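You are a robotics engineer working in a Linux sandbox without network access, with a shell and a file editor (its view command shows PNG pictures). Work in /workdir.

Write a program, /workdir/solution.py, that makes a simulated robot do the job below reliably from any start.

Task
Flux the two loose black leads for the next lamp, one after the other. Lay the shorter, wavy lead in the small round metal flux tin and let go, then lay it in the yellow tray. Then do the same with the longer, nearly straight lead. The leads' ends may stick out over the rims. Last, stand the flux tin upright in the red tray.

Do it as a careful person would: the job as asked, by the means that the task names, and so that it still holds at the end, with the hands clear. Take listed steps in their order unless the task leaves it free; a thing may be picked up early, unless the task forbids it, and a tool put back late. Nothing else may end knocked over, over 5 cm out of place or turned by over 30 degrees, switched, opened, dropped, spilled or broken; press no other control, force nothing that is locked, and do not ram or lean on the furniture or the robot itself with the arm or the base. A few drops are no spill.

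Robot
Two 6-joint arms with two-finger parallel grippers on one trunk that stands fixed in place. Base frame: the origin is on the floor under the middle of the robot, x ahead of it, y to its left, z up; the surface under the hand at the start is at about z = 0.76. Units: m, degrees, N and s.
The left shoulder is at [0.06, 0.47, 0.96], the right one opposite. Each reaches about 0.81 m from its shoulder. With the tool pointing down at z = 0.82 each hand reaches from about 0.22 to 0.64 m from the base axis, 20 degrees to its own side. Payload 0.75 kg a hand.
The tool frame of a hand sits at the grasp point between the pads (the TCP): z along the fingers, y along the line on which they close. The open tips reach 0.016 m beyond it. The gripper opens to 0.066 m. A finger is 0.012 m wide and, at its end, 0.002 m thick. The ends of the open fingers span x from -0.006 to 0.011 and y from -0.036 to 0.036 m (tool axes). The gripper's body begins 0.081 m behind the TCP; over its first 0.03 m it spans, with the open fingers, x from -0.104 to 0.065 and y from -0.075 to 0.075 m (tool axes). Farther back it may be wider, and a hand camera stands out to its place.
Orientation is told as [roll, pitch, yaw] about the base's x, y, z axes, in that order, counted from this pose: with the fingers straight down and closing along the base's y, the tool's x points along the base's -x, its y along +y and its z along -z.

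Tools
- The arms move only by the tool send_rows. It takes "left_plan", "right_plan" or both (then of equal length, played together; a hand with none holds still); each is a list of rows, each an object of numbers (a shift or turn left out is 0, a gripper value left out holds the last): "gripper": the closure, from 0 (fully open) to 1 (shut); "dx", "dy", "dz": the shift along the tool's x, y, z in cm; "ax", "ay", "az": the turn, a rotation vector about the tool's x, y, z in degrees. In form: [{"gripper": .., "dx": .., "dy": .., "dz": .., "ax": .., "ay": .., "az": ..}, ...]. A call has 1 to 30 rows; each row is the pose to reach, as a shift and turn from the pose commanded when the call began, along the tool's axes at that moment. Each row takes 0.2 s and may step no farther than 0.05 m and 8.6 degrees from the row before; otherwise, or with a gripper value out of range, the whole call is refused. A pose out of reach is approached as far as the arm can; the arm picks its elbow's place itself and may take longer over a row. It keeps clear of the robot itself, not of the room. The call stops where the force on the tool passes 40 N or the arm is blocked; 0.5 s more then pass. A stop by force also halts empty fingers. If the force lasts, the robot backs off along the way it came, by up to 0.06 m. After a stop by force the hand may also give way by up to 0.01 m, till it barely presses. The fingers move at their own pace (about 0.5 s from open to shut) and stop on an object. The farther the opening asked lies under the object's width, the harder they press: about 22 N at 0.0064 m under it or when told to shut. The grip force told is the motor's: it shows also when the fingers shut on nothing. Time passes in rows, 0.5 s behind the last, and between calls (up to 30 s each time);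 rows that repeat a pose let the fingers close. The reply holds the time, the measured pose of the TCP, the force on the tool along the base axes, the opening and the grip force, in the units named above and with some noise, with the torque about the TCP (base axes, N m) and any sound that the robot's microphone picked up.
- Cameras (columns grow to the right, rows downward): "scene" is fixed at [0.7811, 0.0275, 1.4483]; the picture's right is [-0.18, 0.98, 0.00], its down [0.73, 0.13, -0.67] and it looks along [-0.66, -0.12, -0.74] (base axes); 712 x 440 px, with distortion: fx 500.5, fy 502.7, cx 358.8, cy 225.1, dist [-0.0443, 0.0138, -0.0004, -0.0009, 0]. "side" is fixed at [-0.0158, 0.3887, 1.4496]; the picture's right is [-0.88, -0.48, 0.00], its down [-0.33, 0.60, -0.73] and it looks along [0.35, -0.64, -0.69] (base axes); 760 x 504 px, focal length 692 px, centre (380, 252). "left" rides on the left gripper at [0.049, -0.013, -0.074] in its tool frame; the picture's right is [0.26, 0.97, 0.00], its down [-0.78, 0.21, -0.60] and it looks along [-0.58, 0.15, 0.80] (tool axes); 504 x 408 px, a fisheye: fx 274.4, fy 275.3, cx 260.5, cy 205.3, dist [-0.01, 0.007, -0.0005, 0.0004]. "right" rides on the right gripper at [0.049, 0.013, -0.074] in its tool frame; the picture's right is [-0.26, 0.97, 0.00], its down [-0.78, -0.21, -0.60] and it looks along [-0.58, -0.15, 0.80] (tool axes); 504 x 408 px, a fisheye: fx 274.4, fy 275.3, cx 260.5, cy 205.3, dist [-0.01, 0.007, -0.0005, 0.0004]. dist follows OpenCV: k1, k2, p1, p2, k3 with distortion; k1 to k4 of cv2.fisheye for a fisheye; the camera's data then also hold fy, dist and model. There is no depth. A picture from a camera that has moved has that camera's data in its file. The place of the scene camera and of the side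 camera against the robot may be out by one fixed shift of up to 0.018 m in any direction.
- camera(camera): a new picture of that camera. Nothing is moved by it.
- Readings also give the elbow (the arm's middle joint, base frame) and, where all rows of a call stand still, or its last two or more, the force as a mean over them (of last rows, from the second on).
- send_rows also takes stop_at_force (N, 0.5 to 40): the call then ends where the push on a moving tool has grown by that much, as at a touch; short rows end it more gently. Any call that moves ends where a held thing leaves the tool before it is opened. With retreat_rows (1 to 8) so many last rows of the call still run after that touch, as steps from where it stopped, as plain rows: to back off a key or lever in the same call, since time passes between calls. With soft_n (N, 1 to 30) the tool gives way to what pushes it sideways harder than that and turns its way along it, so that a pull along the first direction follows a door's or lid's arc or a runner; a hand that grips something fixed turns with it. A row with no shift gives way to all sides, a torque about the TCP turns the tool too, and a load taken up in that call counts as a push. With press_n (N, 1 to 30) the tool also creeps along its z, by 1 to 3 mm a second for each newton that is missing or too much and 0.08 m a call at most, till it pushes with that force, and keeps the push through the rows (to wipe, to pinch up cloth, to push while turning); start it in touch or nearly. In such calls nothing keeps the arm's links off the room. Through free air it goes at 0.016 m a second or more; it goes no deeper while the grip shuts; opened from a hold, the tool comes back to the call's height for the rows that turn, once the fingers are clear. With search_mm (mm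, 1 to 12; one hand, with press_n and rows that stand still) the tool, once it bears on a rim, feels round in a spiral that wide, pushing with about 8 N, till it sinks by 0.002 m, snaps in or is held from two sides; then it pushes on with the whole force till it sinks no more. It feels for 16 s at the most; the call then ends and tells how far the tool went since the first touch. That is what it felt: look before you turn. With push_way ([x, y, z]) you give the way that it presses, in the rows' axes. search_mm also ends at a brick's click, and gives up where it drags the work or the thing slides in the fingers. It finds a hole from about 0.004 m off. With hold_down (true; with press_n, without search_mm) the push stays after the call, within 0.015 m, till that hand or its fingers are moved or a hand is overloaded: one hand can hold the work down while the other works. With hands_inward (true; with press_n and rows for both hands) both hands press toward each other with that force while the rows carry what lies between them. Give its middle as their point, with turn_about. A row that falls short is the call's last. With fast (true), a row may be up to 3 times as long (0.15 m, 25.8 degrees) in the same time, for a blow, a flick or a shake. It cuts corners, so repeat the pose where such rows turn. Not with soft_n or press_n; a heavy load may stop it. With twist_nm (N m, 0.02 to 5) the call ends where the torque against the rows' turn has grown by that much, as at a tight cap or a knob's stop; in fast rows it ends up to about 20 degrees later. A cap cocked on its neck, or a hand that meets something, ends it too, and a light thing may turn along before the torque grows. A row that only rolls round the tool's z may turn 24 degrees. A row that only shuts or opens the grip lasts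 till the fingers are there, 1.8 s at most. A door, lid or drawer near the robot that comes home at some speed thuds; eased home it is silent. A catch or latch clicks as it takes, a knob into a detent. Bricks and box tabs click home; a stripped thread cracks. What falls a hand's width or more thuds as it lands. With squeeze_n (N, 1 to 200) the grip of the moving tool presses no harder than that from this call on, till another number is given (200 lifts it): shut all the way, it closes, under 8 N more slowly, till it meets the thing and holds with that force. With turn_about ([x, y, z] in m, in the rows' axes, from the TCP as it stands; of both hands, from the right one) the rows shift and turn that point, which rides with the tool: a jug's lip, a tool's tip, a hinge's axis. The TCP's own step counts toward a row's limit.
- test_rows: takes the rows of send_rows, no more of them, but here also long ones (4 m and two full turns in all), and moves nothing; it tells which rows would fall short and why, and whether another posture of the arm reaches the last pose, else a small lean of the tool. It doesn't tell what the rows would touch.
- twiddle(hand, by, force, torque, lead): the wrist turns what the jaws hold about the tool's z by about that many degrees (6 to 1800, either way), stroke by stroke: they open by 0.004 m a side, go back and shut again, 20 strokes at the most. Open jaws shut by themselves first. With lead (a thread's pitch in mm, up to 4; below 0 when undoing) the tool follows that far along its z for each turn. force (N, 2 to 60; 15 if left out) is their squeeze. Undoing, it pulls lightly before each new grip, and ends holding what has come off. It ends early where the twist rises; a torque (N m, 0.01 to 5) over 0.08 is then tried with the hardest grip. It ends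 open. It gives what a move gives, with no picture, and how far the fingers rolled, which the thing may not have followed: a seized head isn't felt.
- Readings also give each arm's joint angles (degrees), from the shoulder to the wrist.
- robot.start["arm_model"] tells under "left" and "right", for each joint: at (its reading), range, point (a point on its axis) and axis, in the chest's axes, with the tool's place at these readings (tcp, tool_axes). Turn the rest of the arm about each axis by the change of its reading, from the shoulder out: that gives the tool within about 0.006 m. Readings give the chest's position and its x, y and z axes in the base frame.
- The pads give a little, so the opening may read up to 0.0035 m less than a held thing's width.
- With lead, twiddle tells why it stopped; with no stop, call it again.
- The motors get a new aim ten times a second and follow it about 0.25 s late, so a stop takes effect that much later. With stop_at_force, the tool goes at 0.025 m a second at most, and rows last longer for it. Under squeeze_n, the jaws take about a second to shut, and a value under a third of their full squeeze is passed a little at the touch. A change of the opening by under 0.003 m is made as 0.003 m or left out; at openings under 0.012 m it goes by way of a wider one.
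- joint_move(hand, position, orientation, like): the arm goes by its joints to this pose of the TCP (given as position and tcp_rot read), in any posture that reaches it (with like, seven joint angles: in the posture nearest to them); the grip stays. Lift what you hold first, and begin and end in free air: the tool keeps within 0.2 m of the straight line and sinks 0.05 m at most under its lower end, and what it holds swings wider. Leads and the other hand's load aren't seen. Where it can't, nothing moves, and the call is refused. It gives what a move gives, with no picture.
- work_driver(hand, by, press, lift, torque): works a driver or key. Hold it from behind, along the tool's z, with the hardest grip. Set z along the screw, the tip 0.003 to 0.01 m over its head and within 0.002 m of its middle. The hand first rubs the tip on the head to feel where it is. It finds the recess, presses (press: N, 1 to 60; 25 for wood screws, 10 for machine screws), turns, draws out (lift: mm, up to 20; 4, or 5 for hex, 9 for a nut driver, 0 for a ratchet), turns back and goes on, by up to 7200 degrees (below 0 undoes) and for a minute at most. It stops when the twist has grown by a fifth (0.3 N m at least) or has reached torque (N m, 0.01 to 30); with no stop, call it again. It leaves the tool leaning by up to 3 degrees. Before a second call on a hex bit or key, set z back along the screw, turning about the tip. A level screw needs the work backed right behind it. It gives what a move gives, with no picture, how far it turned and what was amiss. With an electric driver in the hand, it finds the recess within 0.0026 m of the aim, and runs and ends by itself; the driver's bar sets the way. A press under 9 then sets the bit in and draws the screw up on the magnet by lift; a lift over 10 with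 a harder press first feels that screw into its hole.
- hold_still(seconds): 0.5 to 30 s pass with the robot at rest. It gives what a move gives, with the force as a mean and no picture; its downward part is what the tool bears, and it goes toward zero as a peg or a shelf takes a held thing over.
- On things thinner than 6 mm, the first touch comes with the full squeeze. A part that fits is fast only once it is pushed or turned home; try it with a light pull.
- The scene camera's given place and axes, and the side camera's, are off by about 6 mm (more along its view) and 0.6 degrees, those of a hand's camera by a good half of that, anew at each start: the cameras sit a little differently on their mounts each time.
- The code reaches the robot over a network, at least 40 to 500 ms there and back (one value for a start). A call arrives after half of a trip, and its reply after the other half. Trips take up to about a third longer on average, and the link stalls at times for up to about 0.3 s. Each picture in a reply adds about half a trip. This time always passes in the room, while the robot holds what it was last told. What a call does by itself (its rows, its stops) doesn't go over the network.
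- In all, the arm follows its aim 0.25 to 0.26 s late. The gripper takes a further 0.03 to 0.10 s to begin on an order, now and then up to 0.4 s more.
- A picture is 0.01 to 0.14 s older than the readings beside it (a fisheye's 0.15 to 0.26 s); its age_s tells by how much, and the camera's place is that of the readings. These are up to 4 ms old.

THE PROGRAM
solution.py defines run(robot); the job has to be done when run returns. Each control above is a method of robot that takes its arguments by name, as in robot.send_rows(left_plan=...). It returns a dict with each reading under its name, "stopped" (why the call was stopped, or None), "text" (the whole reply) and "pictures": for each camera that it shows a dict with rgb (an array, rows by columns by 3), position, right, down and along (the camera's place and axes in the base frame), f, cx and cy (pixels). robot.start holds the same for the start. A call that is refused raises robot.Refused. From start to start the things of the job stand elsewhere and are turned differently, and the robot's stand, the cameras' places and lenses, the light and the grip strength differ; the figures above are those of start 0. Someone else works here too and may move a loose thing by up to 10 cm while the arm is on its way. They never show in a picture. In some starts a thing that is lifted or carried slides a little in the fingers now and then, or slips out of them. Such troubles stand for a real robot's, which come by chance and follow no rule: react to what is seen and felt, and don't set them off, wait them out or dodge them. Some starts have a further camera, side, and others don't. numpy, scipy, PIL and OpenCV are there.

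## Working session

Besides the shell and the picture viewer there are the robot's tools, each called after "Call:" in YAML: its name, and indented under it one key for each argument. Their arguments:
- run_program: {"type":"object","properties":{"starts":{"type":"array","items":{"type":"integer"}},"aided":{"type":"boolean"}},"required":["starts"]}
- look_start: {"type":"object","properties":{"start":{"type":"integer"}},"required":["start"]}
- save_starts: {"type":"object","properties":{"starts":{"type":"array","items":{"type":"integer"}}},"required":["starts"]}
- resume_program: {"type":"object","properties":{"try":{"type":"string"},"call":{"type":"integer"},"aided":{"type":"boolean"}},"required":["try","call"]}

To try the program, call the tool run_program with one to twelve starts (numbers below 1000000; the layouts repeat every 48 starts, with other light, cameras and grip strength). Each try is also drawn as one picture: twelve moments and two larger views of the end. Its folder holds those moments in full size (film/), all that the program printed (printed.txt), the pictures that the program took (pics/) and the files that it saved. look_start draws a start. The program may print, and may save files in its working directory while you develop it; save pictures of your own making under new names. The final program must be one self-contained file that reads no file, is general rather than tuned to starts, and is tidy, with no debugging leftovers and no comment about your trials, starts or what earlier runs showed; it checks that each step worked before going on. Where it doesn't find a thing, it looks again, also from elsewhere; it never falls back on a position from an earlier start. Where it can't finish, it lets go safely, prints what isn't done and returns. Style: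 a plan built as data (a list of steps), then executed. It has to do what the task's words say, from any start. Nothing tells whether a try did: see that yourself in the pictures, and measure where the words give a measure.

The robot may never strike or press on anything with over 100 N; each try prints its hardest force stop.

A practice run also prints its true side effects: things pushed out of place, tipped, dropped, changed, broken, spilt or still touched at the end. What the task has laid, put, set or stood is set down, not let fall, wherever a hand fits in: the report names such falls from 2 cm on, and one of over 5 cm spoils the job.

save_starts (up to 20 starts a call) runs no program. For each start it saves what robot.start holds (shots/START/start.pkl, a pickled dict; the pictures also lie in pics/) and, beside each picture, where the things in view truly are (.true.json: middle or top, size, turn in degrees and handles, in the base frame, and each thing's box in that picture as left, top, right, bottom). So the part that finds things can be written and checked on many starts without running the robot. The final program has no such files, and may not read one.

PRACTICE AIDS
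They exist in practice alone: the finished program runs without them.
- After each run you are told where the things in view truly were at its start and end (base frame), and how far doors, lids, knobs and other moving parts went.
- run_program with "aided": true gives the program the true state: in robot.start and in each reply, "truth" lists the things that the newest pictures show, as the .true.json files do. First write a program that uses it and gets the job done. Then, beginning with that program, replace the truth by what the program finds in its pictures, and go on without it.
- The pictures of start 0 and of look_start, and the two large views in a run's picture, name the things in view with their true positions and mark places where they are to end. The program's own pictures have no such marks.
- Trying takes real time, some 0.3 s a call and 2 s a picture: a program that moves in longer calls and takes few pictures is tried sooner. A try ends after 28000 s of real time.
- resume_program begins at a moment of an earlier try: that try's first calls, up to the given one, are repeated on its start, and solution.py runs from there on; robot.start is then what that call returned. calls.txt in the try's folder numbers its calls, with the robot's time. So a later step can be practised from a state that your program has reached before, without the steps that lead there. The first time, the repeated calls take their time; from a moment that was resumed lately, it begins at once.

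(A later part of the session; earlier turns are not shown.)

View /workdir/dev/m.png

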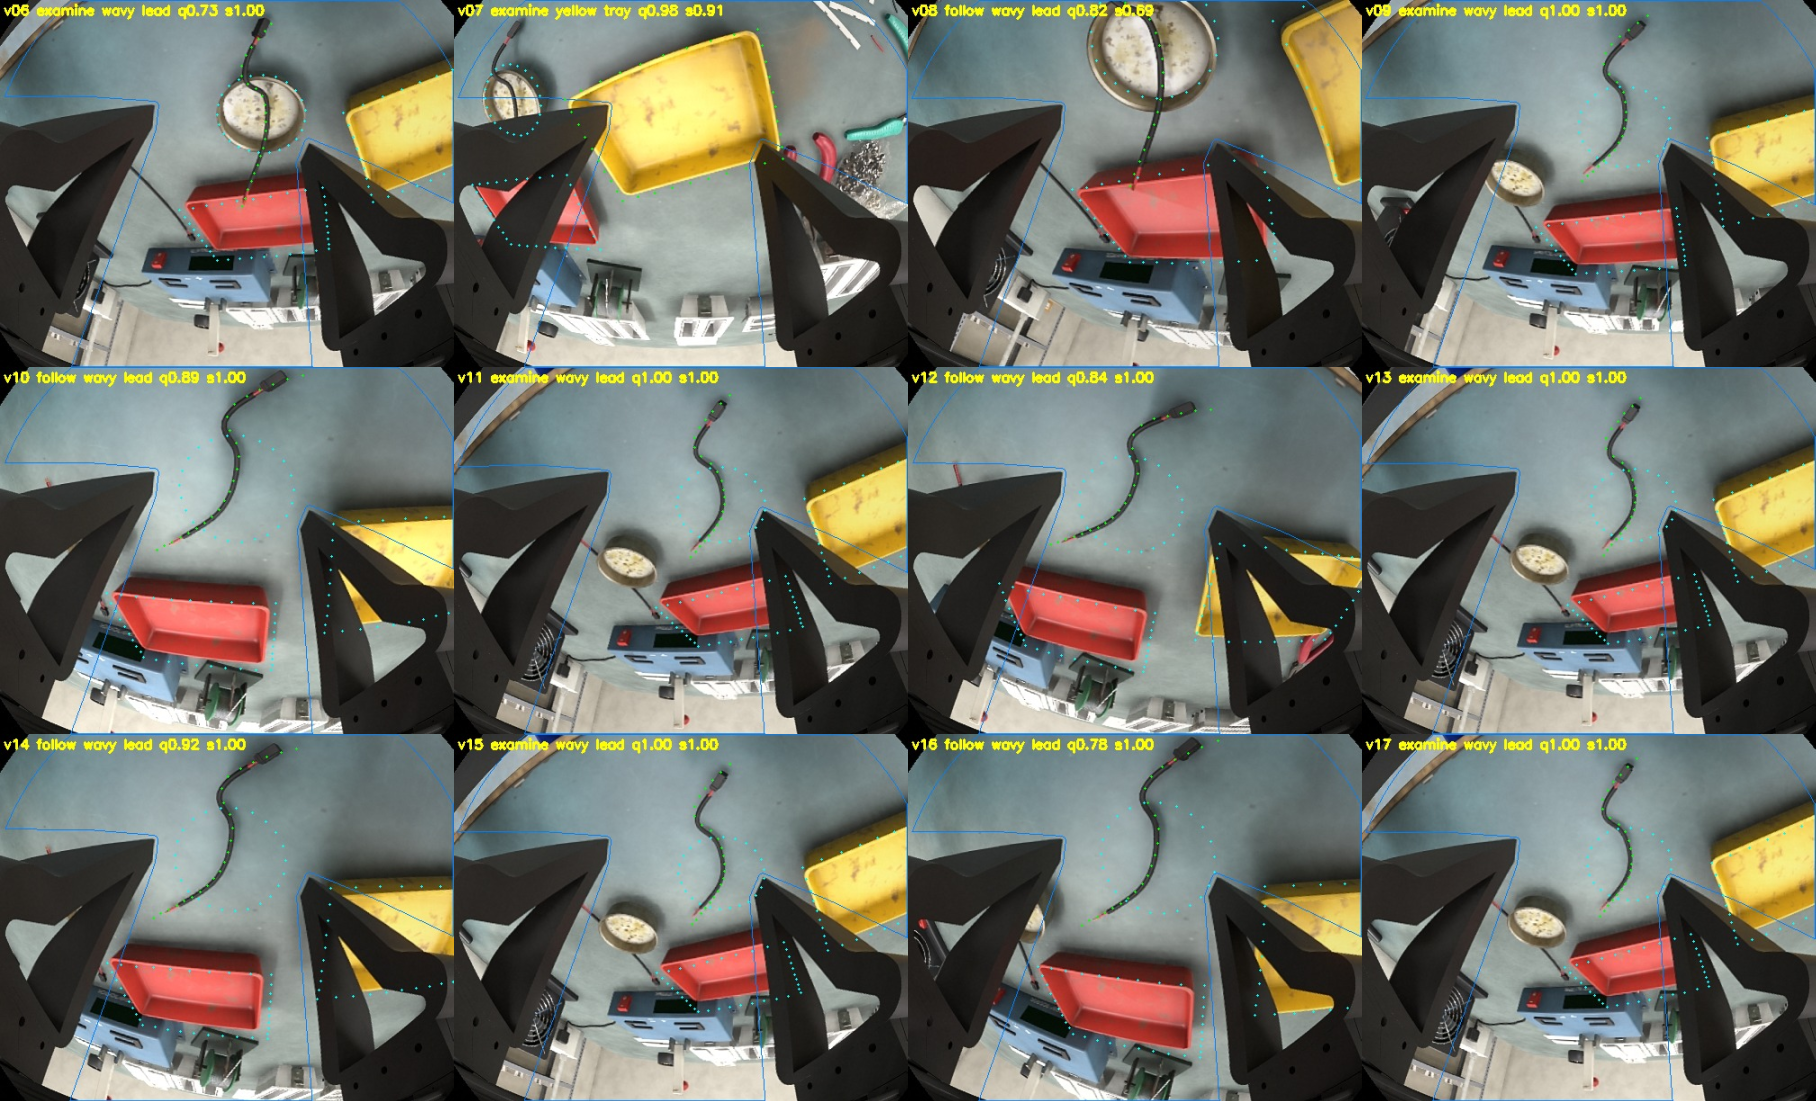

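```bash
cd /workdir && wc -l src/*.py && cat src/a_head.py src/b_view.py
```

```text
  103 src/a_head.py
  188 src/b_view.py
  454 src/c_things.py
  153 src/d_arm.py
  122 src/e_choose.py
  332 src/f_job.py
   87 src/z_debug.py
 1439 total
"""Flux two leads in the tin, lay them in the yellow tray, and stand the tin in the red tray.

The job is a list of steps, each of which takes one thing to another. Things are found roughly in any
picture by their shape and colour, and measured exactly by the working hand's camera, close up, because
only that camera's place against the fingertips can be known well. Lengths are in m, angles in degrees.
"""
from dataclasses import dataclass
from functools import partial
from itertools import product

import cv2
import numpy as np
from scipy.interpolate import CubicSpline
from scipy.spatial.transform import Rotation

BENCH = 0.76
PLATE_EDGE, PLATE_TOP = 0.177, 0.835  # The robot's own base plate.
WORK_AREA = ((0.17, -0.48), (0.64, 0.32))
UP = np.array([0.0, 0.0, 1.0])
TOOL_DOWN = np.diag([-1.0, 1.0, -1.0])
IMPOSSIBLE = 1000.0


# ---------------------------------------------------------------- geometry

def turn(axis, degrees):
    """Rotation matrices about the coordinate axis 0, 1 or 2."""
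    c, s = np.cos(np.radians(degrees)), np.sin(np.radians(degrees))
    i, j = (axis + 1) % 3, (axis + 2) % 3
    matrix = np.zeros(c.shape + (3, 3))
    matrix[..., axis, axis] = 1
    matrix[..., i, i] = matrix[..., j, j] = c
    matrix[..., i, j], matrix[..., j, i] = -s, s
    return matrix


def spin(vector):
    """Rotation matrix of a rotation vector."""
    return Rotation.from_rotvec(vector, degrees=True).as_matrix()


def spin_of(matrix):
    return Rotation.from_matrix(matrix).as_rotvec(degrees=True)


def length(vector):
    return np.linalg.norm(vector, axis=-1)


def unit(vector):
    return vector / (length(vector)[..., None] + 1e-12)


def heading(vector):
    return np.degrees(np.arctan2(vector[..., 1], vector[..., 0]))


def wrap(degrees, period=360.0):
    return (degrees + period / 2) % period - period / 2


def ramp(value, low, high):
    """0 up to low, 1 from high on."""
    return np.clip((value - low) / (high - low), 0.0, 1.0)


def combinations(*choices):
    """Every combination of the choices, as one array for each of them."""
    return [grid.ravel() for grid in np.meshgrid(*choices, indexing="ij")]


@dataclass
class Pose:
    """A place and a rotation matrix, or a stack of them."""
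    p: np.ndarray
    R: np.ndarray

    def __getitem__(self, index):
        return Pose(self.p[index], self.R[index])

    def __matmul__(self, other):
        return Pose(self.p + self.R @ other.p, self.R @ other.R)

    def inverse(self):
        return Pose(-self.R.T @ self.p, self.R.T)

    def apply(self, points):
        return points @ self.R.swapaxes(-1, -2) + (self.p if self.p.ndim == 1 else self.p[:, None])

    def shifted(self, shift):
        return Pose(self.p + shift, self.R)

    def raised(self, height):
        return self.shifted(np.multiply.outer(height, UP))


class Failed(Exception):
    """An attempt went wrong, so that the step has to be tried again."""


class Lost(Failed):
    """A thing can't be found, so that trying again is of no use."""


# ---------------------------------------------------------------- pictures

# A finger's outline in the tool frame, y counted outward from its pad: down the outer edge, across the tip, up
# the inner edge. With the further corners it encloses the whole finger.
FINGER_OUTLINE = np.array([[16.0, 20.6, -20.9], [9.1, 0.2, 18.9], [-0.8, -0.3, 17.0], [-27.0, 7.2, -51.5]]) / 1000
FINGER_CORNERS = np.array([[27, 4, -38], [28, 28, -38], [26, 30, -52], [20, 32, -70], [20, 3, -70], [-29, 4, -70],
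                           [-30, 32, -70]]) / 1000
FINGERTIP = np.array([0.004, 0.0, 0.017])


def on_finger(points, side, opening):
    """Places points of the finger model on one finger (side -1 or 1), in the tool frame."""
    return (points + [0.0, opening / 2, 0.0]) * [1, side, 1]


class View:
    """A picture that tells the colour seen at points in space."""

    def __init__(self, picture):
        self.lens = picture
        self.eye = np.array(picture["position"], float)
        u, _, v = np.linalg.svd(np.array([picture["right"], picture["down"], picture["along"]], float))
        self.axes = u @ v
        self.rgb = cv2.GaussianBlur(np.asarray(picture["rgb"], np.float32), (0, 0), 0.6)
        self.clear = np.ones(self.rgb.shape[:2], np.float32)
        self.fisheye = picture.get("model") == "fisheye"
        if self.fisheye:
            rows, columns = np.indices(self.clear.shape)
            self.clear[np.hypot(columns - picture["cx"], rows - picture["cy"]) > picture["f"]] = 0

    def project(self, points):
        x, y, z = np.moveaxis((points - self.eye) @ self.axes.T, -1, 0)
        k = self.lens.get("dist", np.zeros(5))
        if self.fisheye:
            radius = np.hypot(x, y) + 1e-12
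            angle = np.arctan2(radius, z)
            scale = angle * np.polyval([k[3], k[2], k[1], k[0], 1.0], angle ** 2) / radius
            u, v = x * scale, y * scale
        else:
            x, y = (np.clip(c / np.maximum(z, 1e-6), -1.5, 1.5) for c in (x, y))
            r2 = x * x + y * y
            scale = np.polyval([k[4], k[1], k[0], 1.0], r2)
            u = x * scale + 2 * k[2] * x * y + k[3] * (r2 + 2 * x * x)
            v = y * scale + 2 * k[3] * x * y + k[2] * (r2 + 2 * y * y)
        f = self.lens["f"]
        return np.stack([u * f + self.lens["cx"], v * self.lens.get("fy", f) + self.lens["cy"]], -1)

    def colours(self, points):
        """The colours at a grid of points, and which of these points the picture shows."""
        pixels = self.project(points).astype(np.float32)
        return (cv2.remap(self.rgb, pixels, None, cv2.INTER_LINEAR, borderMode=cv2.BORDER_REPLICATE),
                cv2.remap(self.clear, pixels, None, cv2.INTER_LINEAR) > 0.99)

    def pixel_size(self, point):
        return length(point - self.eye) / self.lens["f"]

    def onto(self, points, height):
        """Where the rays to the points meet a level plane."""
        rays = points - self.eye
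        return self.eye + rays * ((height - self.eye[2]) / rays[..., 2:])

    def across(self, points, tangents):
        """Directions across a curve, as the camera sees it."""
        return unit(np.cross(tangents, points - self.eye))

    def profiles(self, points, directions, offsets):
        return self.colours(points[:, None] + directions[:, None] * np.asarray(offsets)[:, None])

    def hide(self, corners):
        """Marks what lies behind a convex body as not shown."""
        points = ((corners[:, None] + corners) / 2).reshape(-1, 3)
        hull = cv2.convexHull(self.project(points).round().astype(np.int32))
        cv2.fillConvexPoly(self.clear, hull, 0)
        cv2.polylines(self.clear, [hull], True, 0, 5)


class Plan:
    """A view laid out from above on a level plane, over a box of places and a margin round it."""

    def __init__(self, view, box, height, cell, margin):
        self.cell, self.height = cell, height
        self.margin = int(np.ceil(margin / cell))
        self.low = np.array(box[0], float)
        self.size = np.ceil((np.array(box[1]) - self.low) / cell).astype(int)
        x, y = np.meshgrid(*(self.low[i] + cell * np.arange(-self.margin, self.size[i] + self.margin)
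                             for i in (0, 1)), indexing="ij")
        self.rgb, self.seen = view.colours(np.dstack([x, y, np.full_like(x, height)]))
        self.middle = self.place(self.size / 2)

    def place(self, index):
        return np.append(self.low + self.cell * np.asarray(index), self.height)

    def inner(self, layer, shift=(0, 0)):
        """The part of a layer that lies over the box, shifted by whole cells."""
        i, j = self.margin + shift[0], self.margin + shift[1]
        return layer[i:i + self.size[0], j:j + self.size[1]]

    def total(self, layers, offsets):
        """For every place in the box, the sum of the layers' values, each at its offset from that place."""
        shifts = np.clip(np.round(offsets[:, :2] / self.cell), -self.margin, self.margin).astype(int)
        result = np.zeros(self.size, np.float32)
        for layer, shift in zip(layers, shifts):
            result += self.inner(layer, shift)
        return result

    def lines(self, channel, flank, count):
        """For each of some directions: the channel along a short line, and along its two flanks."""
        for angle in np.arange(count) * np.pi / count:
            along = np.array([np.sin(angle), np.cos(angle)])
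            kernel = np.zeros((9, 9), np.float32)
            cv2.line(kernel, *(np.round(4 + s * 2.4 * along).astype(int).tolist() for s in (-1, 1)), 1.0)
            line = cv2.filter2D(channel, -1, kernel / kernel.sum())
            shift = np.array([along[1], -along[0]]) * flank / self.cell
            yield line, *(cv2.warpAffine(line, np.c_[np.eye(2), s * shift], line.shape[1::-1],
                                         borderMode=cv2.BORDER_REPLICATE) for s in (-1, 1))


def direction_index(tangents, count):
    return np.round(np.arctan2(tangents[:, 1], tangents[:, 0]) * count / np.pi).astype(int) % count


def peak(scores):
    index = np.unravel_index(scores.argmax(), scores.shape)
    return float(scores[index]), index


def best_offsets(strength, offsets, reach):
    """For each profile: the offset of its strongest feature within reach, and that feature's strength."""
    best = (strength * (1 - 0.4 * (offsets / reach) ** 2) - (abs(offsets) > reach)).argmax(1)
    return offsets[best], strength[np.arange(len(best)), best]


def fit_pose(pose, measure, reaches, slack):
    """Moves a pose till its model lies on the features that are seen near it.

    measure(pose, reach) gives model points, directions, the features' offsets along these, and weights.
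    slack: how far the pose may well shift along, and turn about, the base axes.
    """
    stiffness = np.diag(0.001 / np.r_[slack[:3], np.radians(slack[3:])])
    total = np.zeros(6)
    for reach in reaches:
        points, directions, offsets, weights = measure(pose, reach)
        rows = np.hstack([directions, np.cross(points - pose.p, directions)])
        step = np.zeros(6)
        for scale in (1.0, 0.5, 0.25):
            w = weights / np.sqrt(1 + ((rows @ step - offsets) / (scale * reach)) ** 2)
            step = np.linalg.lstsq(np.vstack([rows * w[:, None], stiffness]),
                                   np.r_[offsets * w, -stiffness @ total], rcond=None)[0]
        total += step
        pose = Pose(pose.p + step[:3], spin(np.degrees(step[3:])) @ pose.R)
    return pose


def joined(parts):
    return tuple(np.concatenate(column) for column in zip(*parts))


def camera_shift(picture, tool, opening):
    """How far a hand's camera sits from its stated place (tool axes), judged by the fingers' outline."""
    view = View(picture)
    pieces = [(0, np.linspace(0.35, 0.95, 12)), (1, np.linspace(0.25, 0.75, 4)), (2, np.linspace(0.03, 0.5, 12))]
    edge = np.diff(FINGER_OUTLINE, axis=0)
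    outline = np.vstack([FINGER_OUTLINE[i] + np.outer(part, edge[i]) for i, part in pieces])
    ahead = outline + np.vstack([np.outer(np.ones_like(part), edge[i]) for i, part in pieces])
    points, onward = (tool.apply(np.vstack([on_finger(c, side, opening) for side in (-1, 1)])) - tool.p
                      for c in (outline, ahead))
    tangents = (onward - points) * np.repeat([1, -1], len(outline))[:, None]

    def rise(pose, offsets, half):
        at = pose.apply(points)
        outward = view.across(at, tangents)
        inside, outside = (np.log(view.profiles(at, outward, offsets + s * half)[0].max(-1) + 20) for s in (-1, 1))
        return at, outward, outside - inside

    def measure(pose, reach):
        offsets = np.linspace(-reach, reach, 41)
        at, outward, strength = rise(pose, offsets, 0.0005)
        found, strength = best_offsets(strength, offsets, reach)
        return at, outward, found, 3 * ramp(strength, 0.1, 0.4)

    steps = np.arange(-0.009, 0.0091, 0.0015)
    guesses = [Pose(tool.p + np.array(shift) @ view.axes, np.eye(3))
               for shift in product(steps, steps, steps[::3])]
    guess = max(guesses, key=lambda pose: np.clip(rise(pose, np.zeros(1), 0.0013)[2], -1, 1).mean())
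    fitted = fit_pose(guess, measure, (0.003, 0.002, 0.0015, 0.001), (0.005,) * 3 + (0.01,) * 3)
    return tool.R.T @ (tool.p - fitted.p)
```

```bash
cd /workdir && cat src/c_things.py
```

```text
# ---------------------------------------------------------------- the things, and how they are found

@dataclass
class Sighting:
    pose: Pose
    quality: float
    seen: float

    def worth(self):
        return self.quality + 0.5 * min(self.seen, 0.7)


def box_around(point, half):
    return point[:2] - half, point[:2] + half


def bench_edge(view, point):
    """The x at which the bench's wooden front edge is seen near a point."""
    plan = Plan(view, (point[:2] - [0.05, 0.04], point[:2] + [0.01, 0.04]), BENCH, 0.002, 0)
    warmth = np.log((plan.rgb[..., 0] + 20) / (plan.rgb[..., 2] + 20))
    wood = plan.seen & (warmth > np.median(warmth) + 0.2)
    rows = np.flatnonzero(wood.sum(1) > 0.3 * plan.seen.sum(1) + 2)
    return plan.place((rows[0], 0))[0] if len(rows) else -np.inf


class Thing:
    """What is known of a thing."""

    def __init__(self, name):
        self.name = name
        self.pose = None  # Where it was last.
        self.witness = None  # The arm whose camera has measured it there.
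        self.misses = []  # Where on it pinches have come up empty.
        self.lifted = False  # Whether it was taken up, and has not been set down since.


class Lead(Thing):
    """A stiff black lead: bare end, red cores, sheath, red cores, plug. Its x axis runs along it to the plug."""
    RADIUS = 0.0018
    DIRECTIONS = 12
    GOOD = 0.74
    BITE, ROLLS, DROOP, STANDS = 0.008, (0, -7, 7, -17, 17, -30, 30), 0.36, False
    STEREO = True

    def __init__(self, name, course_mm, balance_mm, resting_rolls):
        """course_mm: the middle line as it lies flat; its second point and the last but two end the sheath."""
        super().__init__(name)
        self.restings, self.edge = turn(0, np.array(resting_rolls)), -np.inf
        course = np.array(course_mm) / 1000
        knots = np.r_[0, np.cumsum(length(np.diff(course, axis=0)))]
        self.curve = CubicSpline(knots, course)
        self.sheath = np.arange(knots[1], knots[-3], 0.004)
        self.cores = np.array([[0.003, knots[1]], knots[-3:-1]])
        along = np.linspace(0, knots[-1], 90)
        self.body = self.curve(along)
        self.radii = np.where(along > knots[-2], 2 * self.RADIUS, self.RADIUS)
        self.beyond = np.vstack([self.curve(end) + np.outer([0.008, 0.012, 0.016], sign * self.curve(end, 1))
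                                 for end, sign in ((0, -1), (knots[-1], 1))])
        self.balance = np.array(balance_mm) / 1000
        self.middle = along[length(self.body - self.balance).argmin()]
        self.centre = self.balance / 2

    def at(self, pose, along):
        """Points and tangents, at distances along the lead."""
        return pose.apply(self.curve(along)), unit(self.curve(along, 1)) @ pose.R.T

    def anchors(self):
        """Where the lead can be pinched, its direction there, the way up, and a cost for the place.

        At the bench's edge it is taken where it lies farthest in, and drawn inward.
        """
        along = self.sheath[1:-1]
        points, tangents = self.at(self.pose, along)
        inward = points[:, 0] - self.edge
        cost = (((along - self.middle) / 0.02) ** 2 + length(self.curve(along, 2)) / 20
                + 24 * ramp(-inward, -0.014, 0.004))
        return points + np.outer(inward < 0.02, [0.002, 0, 0]), tangents, UP, cost

    def walls(self, points):
        """How far points lie beside the lead, and its height there, as for a container without an inside."""
        body = self.pose.apply(self.body[::3])
        distances = length(points[..., None, :2] - body[:, :2])
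        top = body[distances.argmin(-1), 2] + 2 * self.RADIUS
        return distances.min(-1), top, top

    def layings(self, hold):
        """Ways to lay the held lead along the base's x axis: attitudes, shifts along it, and costs."""
        hanging = TOOL_DOWN @ hold.R
        level = turn(1, np.degrees(np.arcsin(hanging[2, 0]))) @ turn(2, -heading(hanging[:, 0])) @ hanging
        slope, offset = np.array([(0, 0), (-9, 0), (9, 0), (-11, 0.012), (-11, 0.022), (11, -0.022), (11, -0.032)]).T
        index, roll = combinations(range(len(slope)), (0, -12, 12, -24, 24, -36, 36))
        return turn(1, slope[index]) @ turn(0, roll) @ level, offset[index], abs(slope[index]) / 11

    @staticmethod
    def darkness(line, flank):
        return (flank - line) / (flank + 25)

    @staticmethod
    def tints(rgb):
        """How red and how yellow colours are."""
        red, green, blue = np.moveaxis(rgb, -1, 0)
        return np.array([red - green, green - blue]) / (red + green + 30)

    @staticmethod
    def scales(view, point):
        """How far from the lead its flanks are taken, and how much of its contrast this camera keeps."""
        pixel = view.pixel_size(point)
        return max(0.0036, 2.4 * pixel), min(1.0, 0.0011 / pixel)

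    def dark_profiles(self, view, points, tangents, offsets):
        """Directions across the lead; how much darker a line is than both flanks, and than one; what is in sight."""
        flank, sharpness = self.scales(view, points.mean(0))
        across = view.across(points, tangents)
        colours, seen = zip(*(view.profiles(points, across, np.asarray(offsets) + s * flank) for s in (0, -1, 1)))
        line, *flanks = np.max(colours, -1)
        return across, *(self.darkness(line, side) / sharpness for side in np.sort(flanks, 0)), np.all(seen, 0)

    def red_profile(self, view, points, tangents):
        """How much redder than both flanks a line is, without being yellower, and what is in sight."""
        flank, sharpness = self.scales(view, points.mean(0))
        offsets = [-1.6 * flank, 1.6 * flank, -0.0026, -0.0013, 0.0, 0.0013, 0.0026]
        rgb, seen = view.profiles(points, view.across(points, tangents), offsets)
        tints = self.tints(rgb)
        redder, yellower = tints[..., 2:] - tints[..., :2].max(-1, keepdims=True)
        return (redder - np.maximum(yellower, 0)).max(1) / sharpness, seen.all(1)

    def measure(self, view, pose, reach):
        points, tangents = self.at(pose, self.sheath)
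        offsets = np.linspace(-reach, reach, 25)
        across, dark, _, seen = self.dark_profiles(view, points, tangents, offsets)
        found, dark = best_offsets(dark * seen, offsets, reach)
        parts = [(points, across, found, ramp(dark, 0.06, 0.25))]
        shifts = np.linspace(-2 * reach, 2 * reach, 25)
        for end, sign in ((self.cores[0, 1], -1), (self.cores[1, 0], 1)):
            point, tangent = self.at(pose, np.array([end]))
            (red, seen), (black, also) = (
                self.red_profile(view, point + (shifts + s * sign * 0.002)[:, None] * tangent, tangent) for s in (1, -1))
            found, rise = best_offsets(((ramp(red, 0, 0.3) - ramp(black, 0, 0.3)) * seen * also)[None], shifts, 2 * reach)
            onward = np.cross(unit(point - view.eye), view.across(point, tangent))
            parts.append((point, onward, found * (onward * tangent).sum(), 2 * ramp(rise, 0.15, 0.5)))
        return joined(parts)

    def judge(self, view, pose):
        """How well the picture shows the sheath, red cores at both its ends, and no more sheath beyond."""
        near = [-0.0007, 0.0, 0.0007]
        _, line, edge, seen = self.dark_profiles(view, *self.at(pose, self.sheath), near)
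        seen = seen.all(1)
        sheath = np.maximum(ramp(line, 0.04, 0.22), 0.6 * ramp(edge, 0.2, 0.4)).max(1)
        quality = (sheath * seen).sum() / max(seen.sum(), 8)
        for core in self.cores:
            red, shown = self.red_profile(view, *self.at(pose, np.linspace(core[0] - 0.002, core[1] + 0.002, 7)))
            missing = 1 - ramp(np.sort(red)[-3:].mean(), 0.03, 0.11) if shown.all() else 0.55
            quality -= 0.22 * missing * self.scales(view, pose.p)[1]
        beyond = pose.apply(self.beyond)
        _, line, _, shown = self.dark_profiles(view, beyond, np.repeat(beyond[[2, 5]] - beyond[[0, 3]], 3, 0), near)
        return quality - 0.15 * (ramp(line, 0.06, 0.25) * shown).max(1).mean(), seen.mean()

    def refine(self, views, pose, slack, reaches=(0.006, 0.005, 0.004, 0.003, 0.002, 0.002)):
        pose = fit_pose(pose, lambda at, reach: joined(self.measure(v, at, reach) for v in views), reaches, slack)
        poses = [fit_pose(pose, partial(self.measure, view), (0.002, 0.002), (0.002, 0.002, 0.0005, 0.3, 0.3, 0.5))
                 for view in views]
        quality, seen = np.array([self.judge(*pair) for pair in zip(views, poses)]).T
        return Sighting(poses[0], np.average(quality, weights=seen + 1e-6), seen.max())

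    def guesses(self, view, box, height, attitudes):
        """The likeliest poses in the box, by matching the lead's shape to dark lines and red spots."""
        plan = Plan(view, box, height, 0.0015, 0.12)
        flank, sharpness = self.scales(view, plan.middle)
        spread = np.ones((3, 3), np.uint8)
        seen = cv2.erode(plan.seen.astype(np.uint8), np.ones((7, 7), np.uint8)) > 0
        dark = [ramp(self.darkness(line, np.minimum(left, right)) / sharpness, 0.04, 0.3)
                for line, left, right in plan.lines(plan.rgb.max(-1), 1.2 * flank, self.DIRECTIONS)]
        dark = [cv2.dilate(np.where(seen, layer, 0.4).astype(np.float32), spread) for layer in dark]
        red = cv2.morphologyEx(self.tints(plan.rgb)[0], cv2.MORPH_TOPHAT, np.ones((7, 7), np.uint8))
        red = cv2.dilate((1.5 * ramp(red / sharpness, 0.03, 0.12) * seen).astype(np.float32), spread, iterations=2)
        along = np.r_[self.sheath[::2], self.cores.mean(1)]
        found = []
        for attitude in attitudes:
            matches = []
            for yaw in range(0, 360, 4):
                pose = Pose(plan.middle, turn(2, yaw) @ attitude)
                points, tangents = self.at(pose, along)
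                flat = view.onto(points, height)
                tangents = view.onto(points + 0.001 * tangents, height) - flat
                layers = [dark[i] for i in direction_index(tangents[:-2], self.DIRECTIONS)] + [red, red]
                score, index = peak(plan.total(layers, flat - plan.middle))
                matches.append((score, Pose(plan.place(index), pose.R)))
            found += [match for i, match in enumerate(matches)
                      if match[0] >= max(matches[i - 1][0], matches[(i + 1) % len(matches)][0])]
        return [pose for _, pose in sorted(found, key=lambda match: -match[0])]

    def find(self, view, box):
        """Looks for the lead resting on the bench."""
        guesses = self.guesses(view, box, BENCH + 0.003, self.restings)[:4 * len(self.restings)]
        return max((self.refine([view], guess, (0.02, 0.02, 0.001, 2, 2, 10)) for guess in guesses), key=Sighting.worth)

    def examine(self, views, containers):
        """Looks for the lead near its supposed place: flat on the bench, or in any attitude in or on a container."""
        box = box_around(self.pose.p, 0.06)
        flat = self.find(views[0], box)
        self.edge = bench_edge(views[0], flat.pose.p)
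        if flat.worth() > 1.2 and self.room(flat.pose, containers) > 0.006:
            return flat
        attitudes = [turn(1, pitch) @ turn(0, roll) for pitch in (0, -18, 18) for roll in range(0, 360, 45)]
        guesses = self.guesses(views[0], box, BENCH + 0.02, attitudes)[:24] + [flat.pose, self.pose]
        free = max((self.refine(views, guess, (0.02, 0.02, 0.01, 15, 15, 15)) for guess in guesses), key=Sighting.worth)
        if not self.gaps(free.pose, containers):
            return flat
        for _ in range(5):
            gap, ray = min(self.gaps(free.pose, containers), default=0), free.pose.p - views[0].eye
            free.pose = free.pose.shifted(-ray / ray[2] * np.clip(gap, -0.005, 0.005))
        return free

    def room(self, pose, containers):
        """How far the lead keeps outside the containers."""
        return min((container.walls(pose.apply(self.body))[0].min() for container in containers), default=np.inf)

    def gaps(self, pose, containers):
        """How far the lead seems to float over what bears it: the floor of a container that holds it all, or rims."""
        points, gaps = pose.apply(self.body), []
        underside = points[:, 2] - self.radii
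        for container in containers:
            outside, rim, floor = container.walls(points)
            if outside.max() < 0.005:
                gaps.append(underside.min() - floor)
            else:
                crossing = (outside.min() < -0.01) & (np.convolve(outside > 0.005, np.ones(13), "same") > 0)
                gaps += list(underside[(abs(outside) < 0.0035) & (crossing | (underside > rim - 0.016))] - rim)
        return gaps

    def follow(self, view):
        """Finds the lead again, very near its known place and at its known height."""
        across = unit(np.cross(UP, self.pose.R[:, 0]))
        return max((self.refine([view], self.pose.shifted(shift * across), (0.01, 0.01, 0.0005, 1, 1, 4),
                                (0.009, 0.007, 0.005, 0.004, 0.003, 0.002)) for shift in (0, -0.006, 0.006)),
                   key=Sighting.worth)

    def view_yaws(self):
        return heading(self.pose.R[:, 0]) + np.array([0, 180])

    def lies_in(self, target):
        return target.walls(self.pose.apply(np.array([np.zeros(3), self.balance])))[0].max() < -0.007


class Container(Thing):
    """What the tin and the trays have in common."""
    STEREO = False

    def examine(self, views, containers):
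        return self.find(views[0], box_around(self.pose.p, 0.06))

    def follow(self, view):
        return self.find(view, box_around(self.pose.p, 0.03))

    def view_yaws(self):
        return np.arange(0, 360, 15)


class Tin(Container):
    """The flux tin: a brown ring round a pale disc of flux. Its origin is the middle of its rim."""
    RADIUS, WALL, HEIGHT, DEPTH = 0.0316, 0.003, 0.023, 0.016
    FLUX_RADIUS, FLUX_DEPTH = 0.0264, 0.01
    GOOD, UPRIGHT = 0.75, np.cos(np.radians(14))
    BITE, ROLLS, DROOP, STANDS, ROOM = 0.011, (8,), 0.16, True, 0.003
    OUTWARD = turn(2, np.arange(48) * 7.5)[..., 0]
    ROUND = np.cross(UP, OUTWARD)

    def __init__(self, name):
        super().__init__(name)
        self.body = np.vstack([self.RADIUS * self.OUTWARD, self.RADIUS * self.OUTWARD - self.HEIGHT * UP])
        self.radii, self.centre = np.zeros(len(self.body)), np.zeros(3)

    def anchors(self):
        """Where the wall can be pinched, its direction there, the way up along it, and no extra cost."""
        points = self.pose.apply((self.RADIUS - self.WALL / 2) * self.OUTWARD)
        return points, self.ROUND @ self.pose.R.T, self.pose.R[:, 2], 0.0

    def layings(self, hold):
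        """Ways to stand the held tin with the hand toward the base's x axis: attitudes, shifts along it, and costs."""
        offset = np.array([0, -0.01, 0.01, -0.02, 0.02])
        return turn(2, np.full(5, -heading(hold.inverse().apply(FINGERTIP)))), offset, np.zeros(5)

    def walls(self, points):
        """How far points lie outside the wall, the height of its rim, and that of the floor inside it."""
        outside = length((points - self.pose.p)[..., :2]) - self.RADIUS + self.WALL / 2
        return outside, self.pose.p[2], self.pose.p[2] - self.DEPTH

    @staticmethod
    def paler(inside, outside):
        return np.log((inside.min(-1) + 20) / (outside.min(-1) + 20)) / 0.3

    @staticmethod
    def browner(inside, outside):
        """How much warmer than the bench, or less red than a tray, the first colour is."""
        tints = [rgb / (rgb.sum(-1, keepdims=True) + 30) for rgb in (inside, outside)]
        red, green, blue = np.moveaxis(tints[0] - tints[1], -1, 0)
        return np.maximum(red - blue, (green - red) / 2) / 0.06

    def rings(self, view, pose):
        """The rim's outline and the outline of as much flux as is in sight, each with the contrast across it."""
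        eye = pose.inverse().apply(view.eye)
        flux = self.FLUX_RADIUS * self.OUTWARD - self.FLUX_DEPTH * UP
        opening = self.RADIUS - self.WALL
        hidden = length(flux + (eye - flux) * self.FLUX_DEPTH / (eye[2] + self.FLUX_DEPTH)) > opening
        flux[hidden] = opening * self.OUTWARD[hidden]
        return (pose.apply(self.RADIUS * self.OUTWARD), self.browner), (pose.apply(flux), self.paler)

    def edges(self, view, pose, offsets, half):
        """For both rings: points, inward directions, contrasts at offsets along these, and what is in sight."""
        half = max(half, view.pixel_size(pose.p))
        for points, contrast in self.rings(view, pose):
            inward = view.across(points, self.ROUND @ pose.R.T)
            (inside, seen), (outside, also) = (view.profiles(points, inward, offsets + s * half) for s in (1, -1))
            yield points, inward, contrast(inside, outside) * seen * also, (seen & also).all(1)

    def measure(self, view, pose, reach):
        offsets = np.linspace(-reach, reach, 25)
        parts = []
        for weight, (points, inward, contrast, _) in zip((1.0, 0.6), self.edges(view, pose, offsets, 0.0008)):
            found, contrast = best_offsets(contrast / np.maximum(contrast.max(1, keepdims=True), 1), offsets, reach)
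            parts.append((points, inward, found, weight * ramp(contrast, 0.15, 0.8)))
        return joined(parts)

    def judge(self, view, pose):
        """How well the picture shows both rings, and cream-coloured flux within them."""
        (_, _, rim, seen), (edge, _, flux, also) = self.edges(view, pose, np.array([-0.0005, 0.0005]), 0.0016)
        quality = sum(weight * (ramp(contrast.max(1), 0.2, 0.7) * shown).sum() / max(shown.sum(), 12)
                      for weight, contrast, shown in ((0.6, rim, seen), (0.4, flux, also)))
        rgb, shown = view.colours(edge.mean(0) + (edge - edge.mean(0)) * np.array([0.2, 0.5, 0.8])[:, None, None])
        if shown.sum() < 20:
            return 0.0, seen.mean()
        rgb = np.median(rgb[shown], 0)
        return quality - 0.5 * ramp(np.ptp(rgb) / (rgb.max() + 1), 0.4, 0.55), seen.mean()

    def refine(self, view, pose, slack):
        pose = fit_pose(pose, partial(self.measure, view), (0.008, 0.006, 0.004, 0.003, 0.002, 0.0015, 0.001), slack)
        return Sighting(pose, *self.judge(view, pose))

    def guesses(self, view, box):
        """The places in the box that look most like the middle of the two rings."""
        plan = Plan(view, box, BENCH + self.HEIGHT, 0.0015, 0.04)
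        rgb = cv2.blur(plan.rgb, (3, 3))
        scores = np.zeros(plan.size, np.float32)
        for way in self.OUTWARD[::3, :2] / plan.cell:
            for contrast, *radii in ((self.paler, 0.014, 0.029), (self.browner, 0.027, 0.037)):
                inside, outside = (np.round(radius * way).astype(int) for radius in radii)
                scores += np.where(plan.inner(plan.seen, inside) & plan.inner(plan.seen, outside),
                                   ramp(contrast(plan.inner(rgb, inside), plan.inner(rgb, outside)), 0.1, 1.0), 0.4)
        scores = cv2.GaussianBlur(scores, (0, 0), 1.5)
        for _ in range(8):
            _, index = peak(scores)
            cv2.circle(scores, (int(index[1]), int(index[0])), 6, 0, -1)
            yield plan.place(index)

    def find(self, view, box):
        """Looks for the tin standing upright; it may seem higher or lower, since a hand's pose is read roughly."""
        slack = (0.02, 0.02, 0.003 if view.fisheye else 0.0003, 0.3, 0.3, 0.01)
        sighting = max((self.refine(view, Pose(place, np.eye(3)), slack) for place in self.guesses(view, box)),
                       key=Sighting.worth)
        sighting.pose.p[2] = BENCH + self.HEIGHT
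        return sighting

    def examine(self, views, containers):
        """Looks for the tin near its supposed place: upright, or else leaning on something."""
        upright = super().examine(views, containers)
        leans = [np.eye(3)] + [spin(25 * axis) for axis in self.OUTWARD[::8]]
        place = views[0].onto(upright.pose.p, BENCH + self.HEIGHT + 0.012)
        free = max((self.refine(views[0], Pose(place, lean), (0.02, 0.02, 0.02, 20, 20, 0.01)) for lean in leans),
                   key=Sighting.worth)
        return free if free.pose.R[2, 2] < self.UPRIGHT and free.quality > upright.quality + 0.05 else upright

    def follow(self, view):
        if self.pose.R[2, 2] > self.UPRIGHT:
            return super().follow(view)
        return self.refine(view, self.pose, (0.01, 0.01, 0.0005, 1, 1, 0.01))

    def lies_in(self, target):
        return self.pose.R[2, 2] > self.UPRIGHT and target.walls(self.pose.apply(self.body))[0].max() < 0.002


class Tray(Container):
    """A coloured tray. Its origin is the middle of its rim, and its x axis runs along its long side."""
    HALF, HEIGHT, DEPTH = np.array([0.07, 0.05]), 0.028, 0.025
    GOOD = 0.6
    ROOM = 0.025

    def __init__(self, name, hue):
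        super().__init__(name)
        self.hue = hue

    def walls(self, points):
        """How far points lie outside the wall, the height of its rim, and that of the floor inside it."""
        over = abs(((points - self.pose.p) @ self.pose.R)[..., :2]) - (self.HALF - 0.002)
        return length(np.maximum(over, 0)) + np.minimum(over.max(-1), 0), self.pose.p[2], self.pose.p[2] - self.DEPTH

    def outline(self, view, pose):
        """The tray's corners, as seen on the plane of its rim, from its middle."""
        corners = np.array(list(product((-1, 1), (-1, 1))))
        rim = np.c_[corners * self.HALF, np.zeros(4)]
        foot = np.c_[corners * (self.HALF - 0.005), np.full(4, -self.HEIGHT)]
        return (view.onto(pose.apply(np.vstack([rim, foot])), pose.p[2]) - pose.p)[:, :2]

    def match(self, view, box, height, cell, yaws):
        """The pose at which the tray's outline covers most of its colour, with its rim at that height."""
        plan = Plan(view, box, height, cell, 0.13)
        hue, saturation, value = cv2.split(cv2.cvtColor(plan.rgb / 255, cv2.COLOR_RGB2HSV))
        coloured = (abs(wrap(hue - self.hue)) < 18) & (saturation > 0.27) & (value > 0.15)
        votes = (np.where(coloured, 1.0, np.where(value < 0.25, -0.3, -1.0)) * plan.seen).astype(np.float32)
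        x, y = np.indices(plan.size)
        best = (-np.inf,)
        for yaw in yaws:
            corners = self.outline(view, Pose(plan.middle, turn(2, yaw))) / cell + plan.margin
            shape = np.zeros((2 * plan.margin + 1,) * 2, np.float32)
            cv2.fillConvexPoly(shape, cv2.convexHull((16 * corners[:, ::-1]).round().astype(np.int32)), 1.0, shift=4)
            scores = cv2.matchTemplate(votes, shape, cv2.TM_CCORR)[:plan.size[0], :plan.size[1]] / shape.sum()
            if self.pose is not None:
                away = np.hypot(plan.low[0] + cell * x - self.pose.p[0], plan.low[1] + cell * y - self.pose.p[1])
                scores -= 0.5 * np.minimum(away, 0.04) + 0.0005 * abs(wrap(yaw - heading(self.pose.R[:, 0]), 180))
            score, index = peak(scores)
            if score > best[0]:
                best = score, index, yaw, shape
        _, (i, j), yaw, shape = best
        seen, coloured = (layer[i:i + len(shape), j:j + len(shape)] for layer in (plan.seen, coloured & plan.seen))
        around = (cv2.dilate(shape, np.ones((3, 3)), iterations=int(0.012 / cell)) - shape) * seen
        quality = (coloured * shape).sum() / ((seen * shape).sum() + 1) - (coloured * around).sum() / (around.sum() + 1)
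        return Sighting(Pose(plan.place((i, j)), turn(2, yaw)), quality, (seen * shape).sum() / shape.sum())

    def find(self, view, box):
        """Looks for the tray on the bench; it may seem higher or lower, since a hand's height is read roughly."""
        rim = BENCH + self.HEIGHT
        rough = self.match(view, box, rim, 0.003, range(0, 180, 6)).pose
        yaws = heading(rough.R[:, 0]) + np.arange(-20, 21, 2)
        sighting = max((self.match(view, box_around(rough.p, 0.03), rim + off, 0.0015, yaws)
                        for off in ((-0.01, -0.005, 0, 0.005, 0.01) if view.fisheye else (0,))),
                       key=lambda sighting: sighting.quality - 3 * abs(sighting.pose.p[2] - rim))
        sighting.pose.p[2] = rim
        return sighting


class FarCorners:
    """The bench's corners beyond the work, where tall equipment may stand."""
    X, Y, TOP = 0.425, 0.405, 0.915

    @classmethod
    def walls(cls, points):
        return np.maximum(cls.X - points[..., 0], cls.Y - abs(points[..., 1])), cls.TOP, cls.TOP


@dataclass
class FreeSpot:
    """A place on the bench to put a thing down for a while."""
    pose: Pose
    ROOM = 0.02
```

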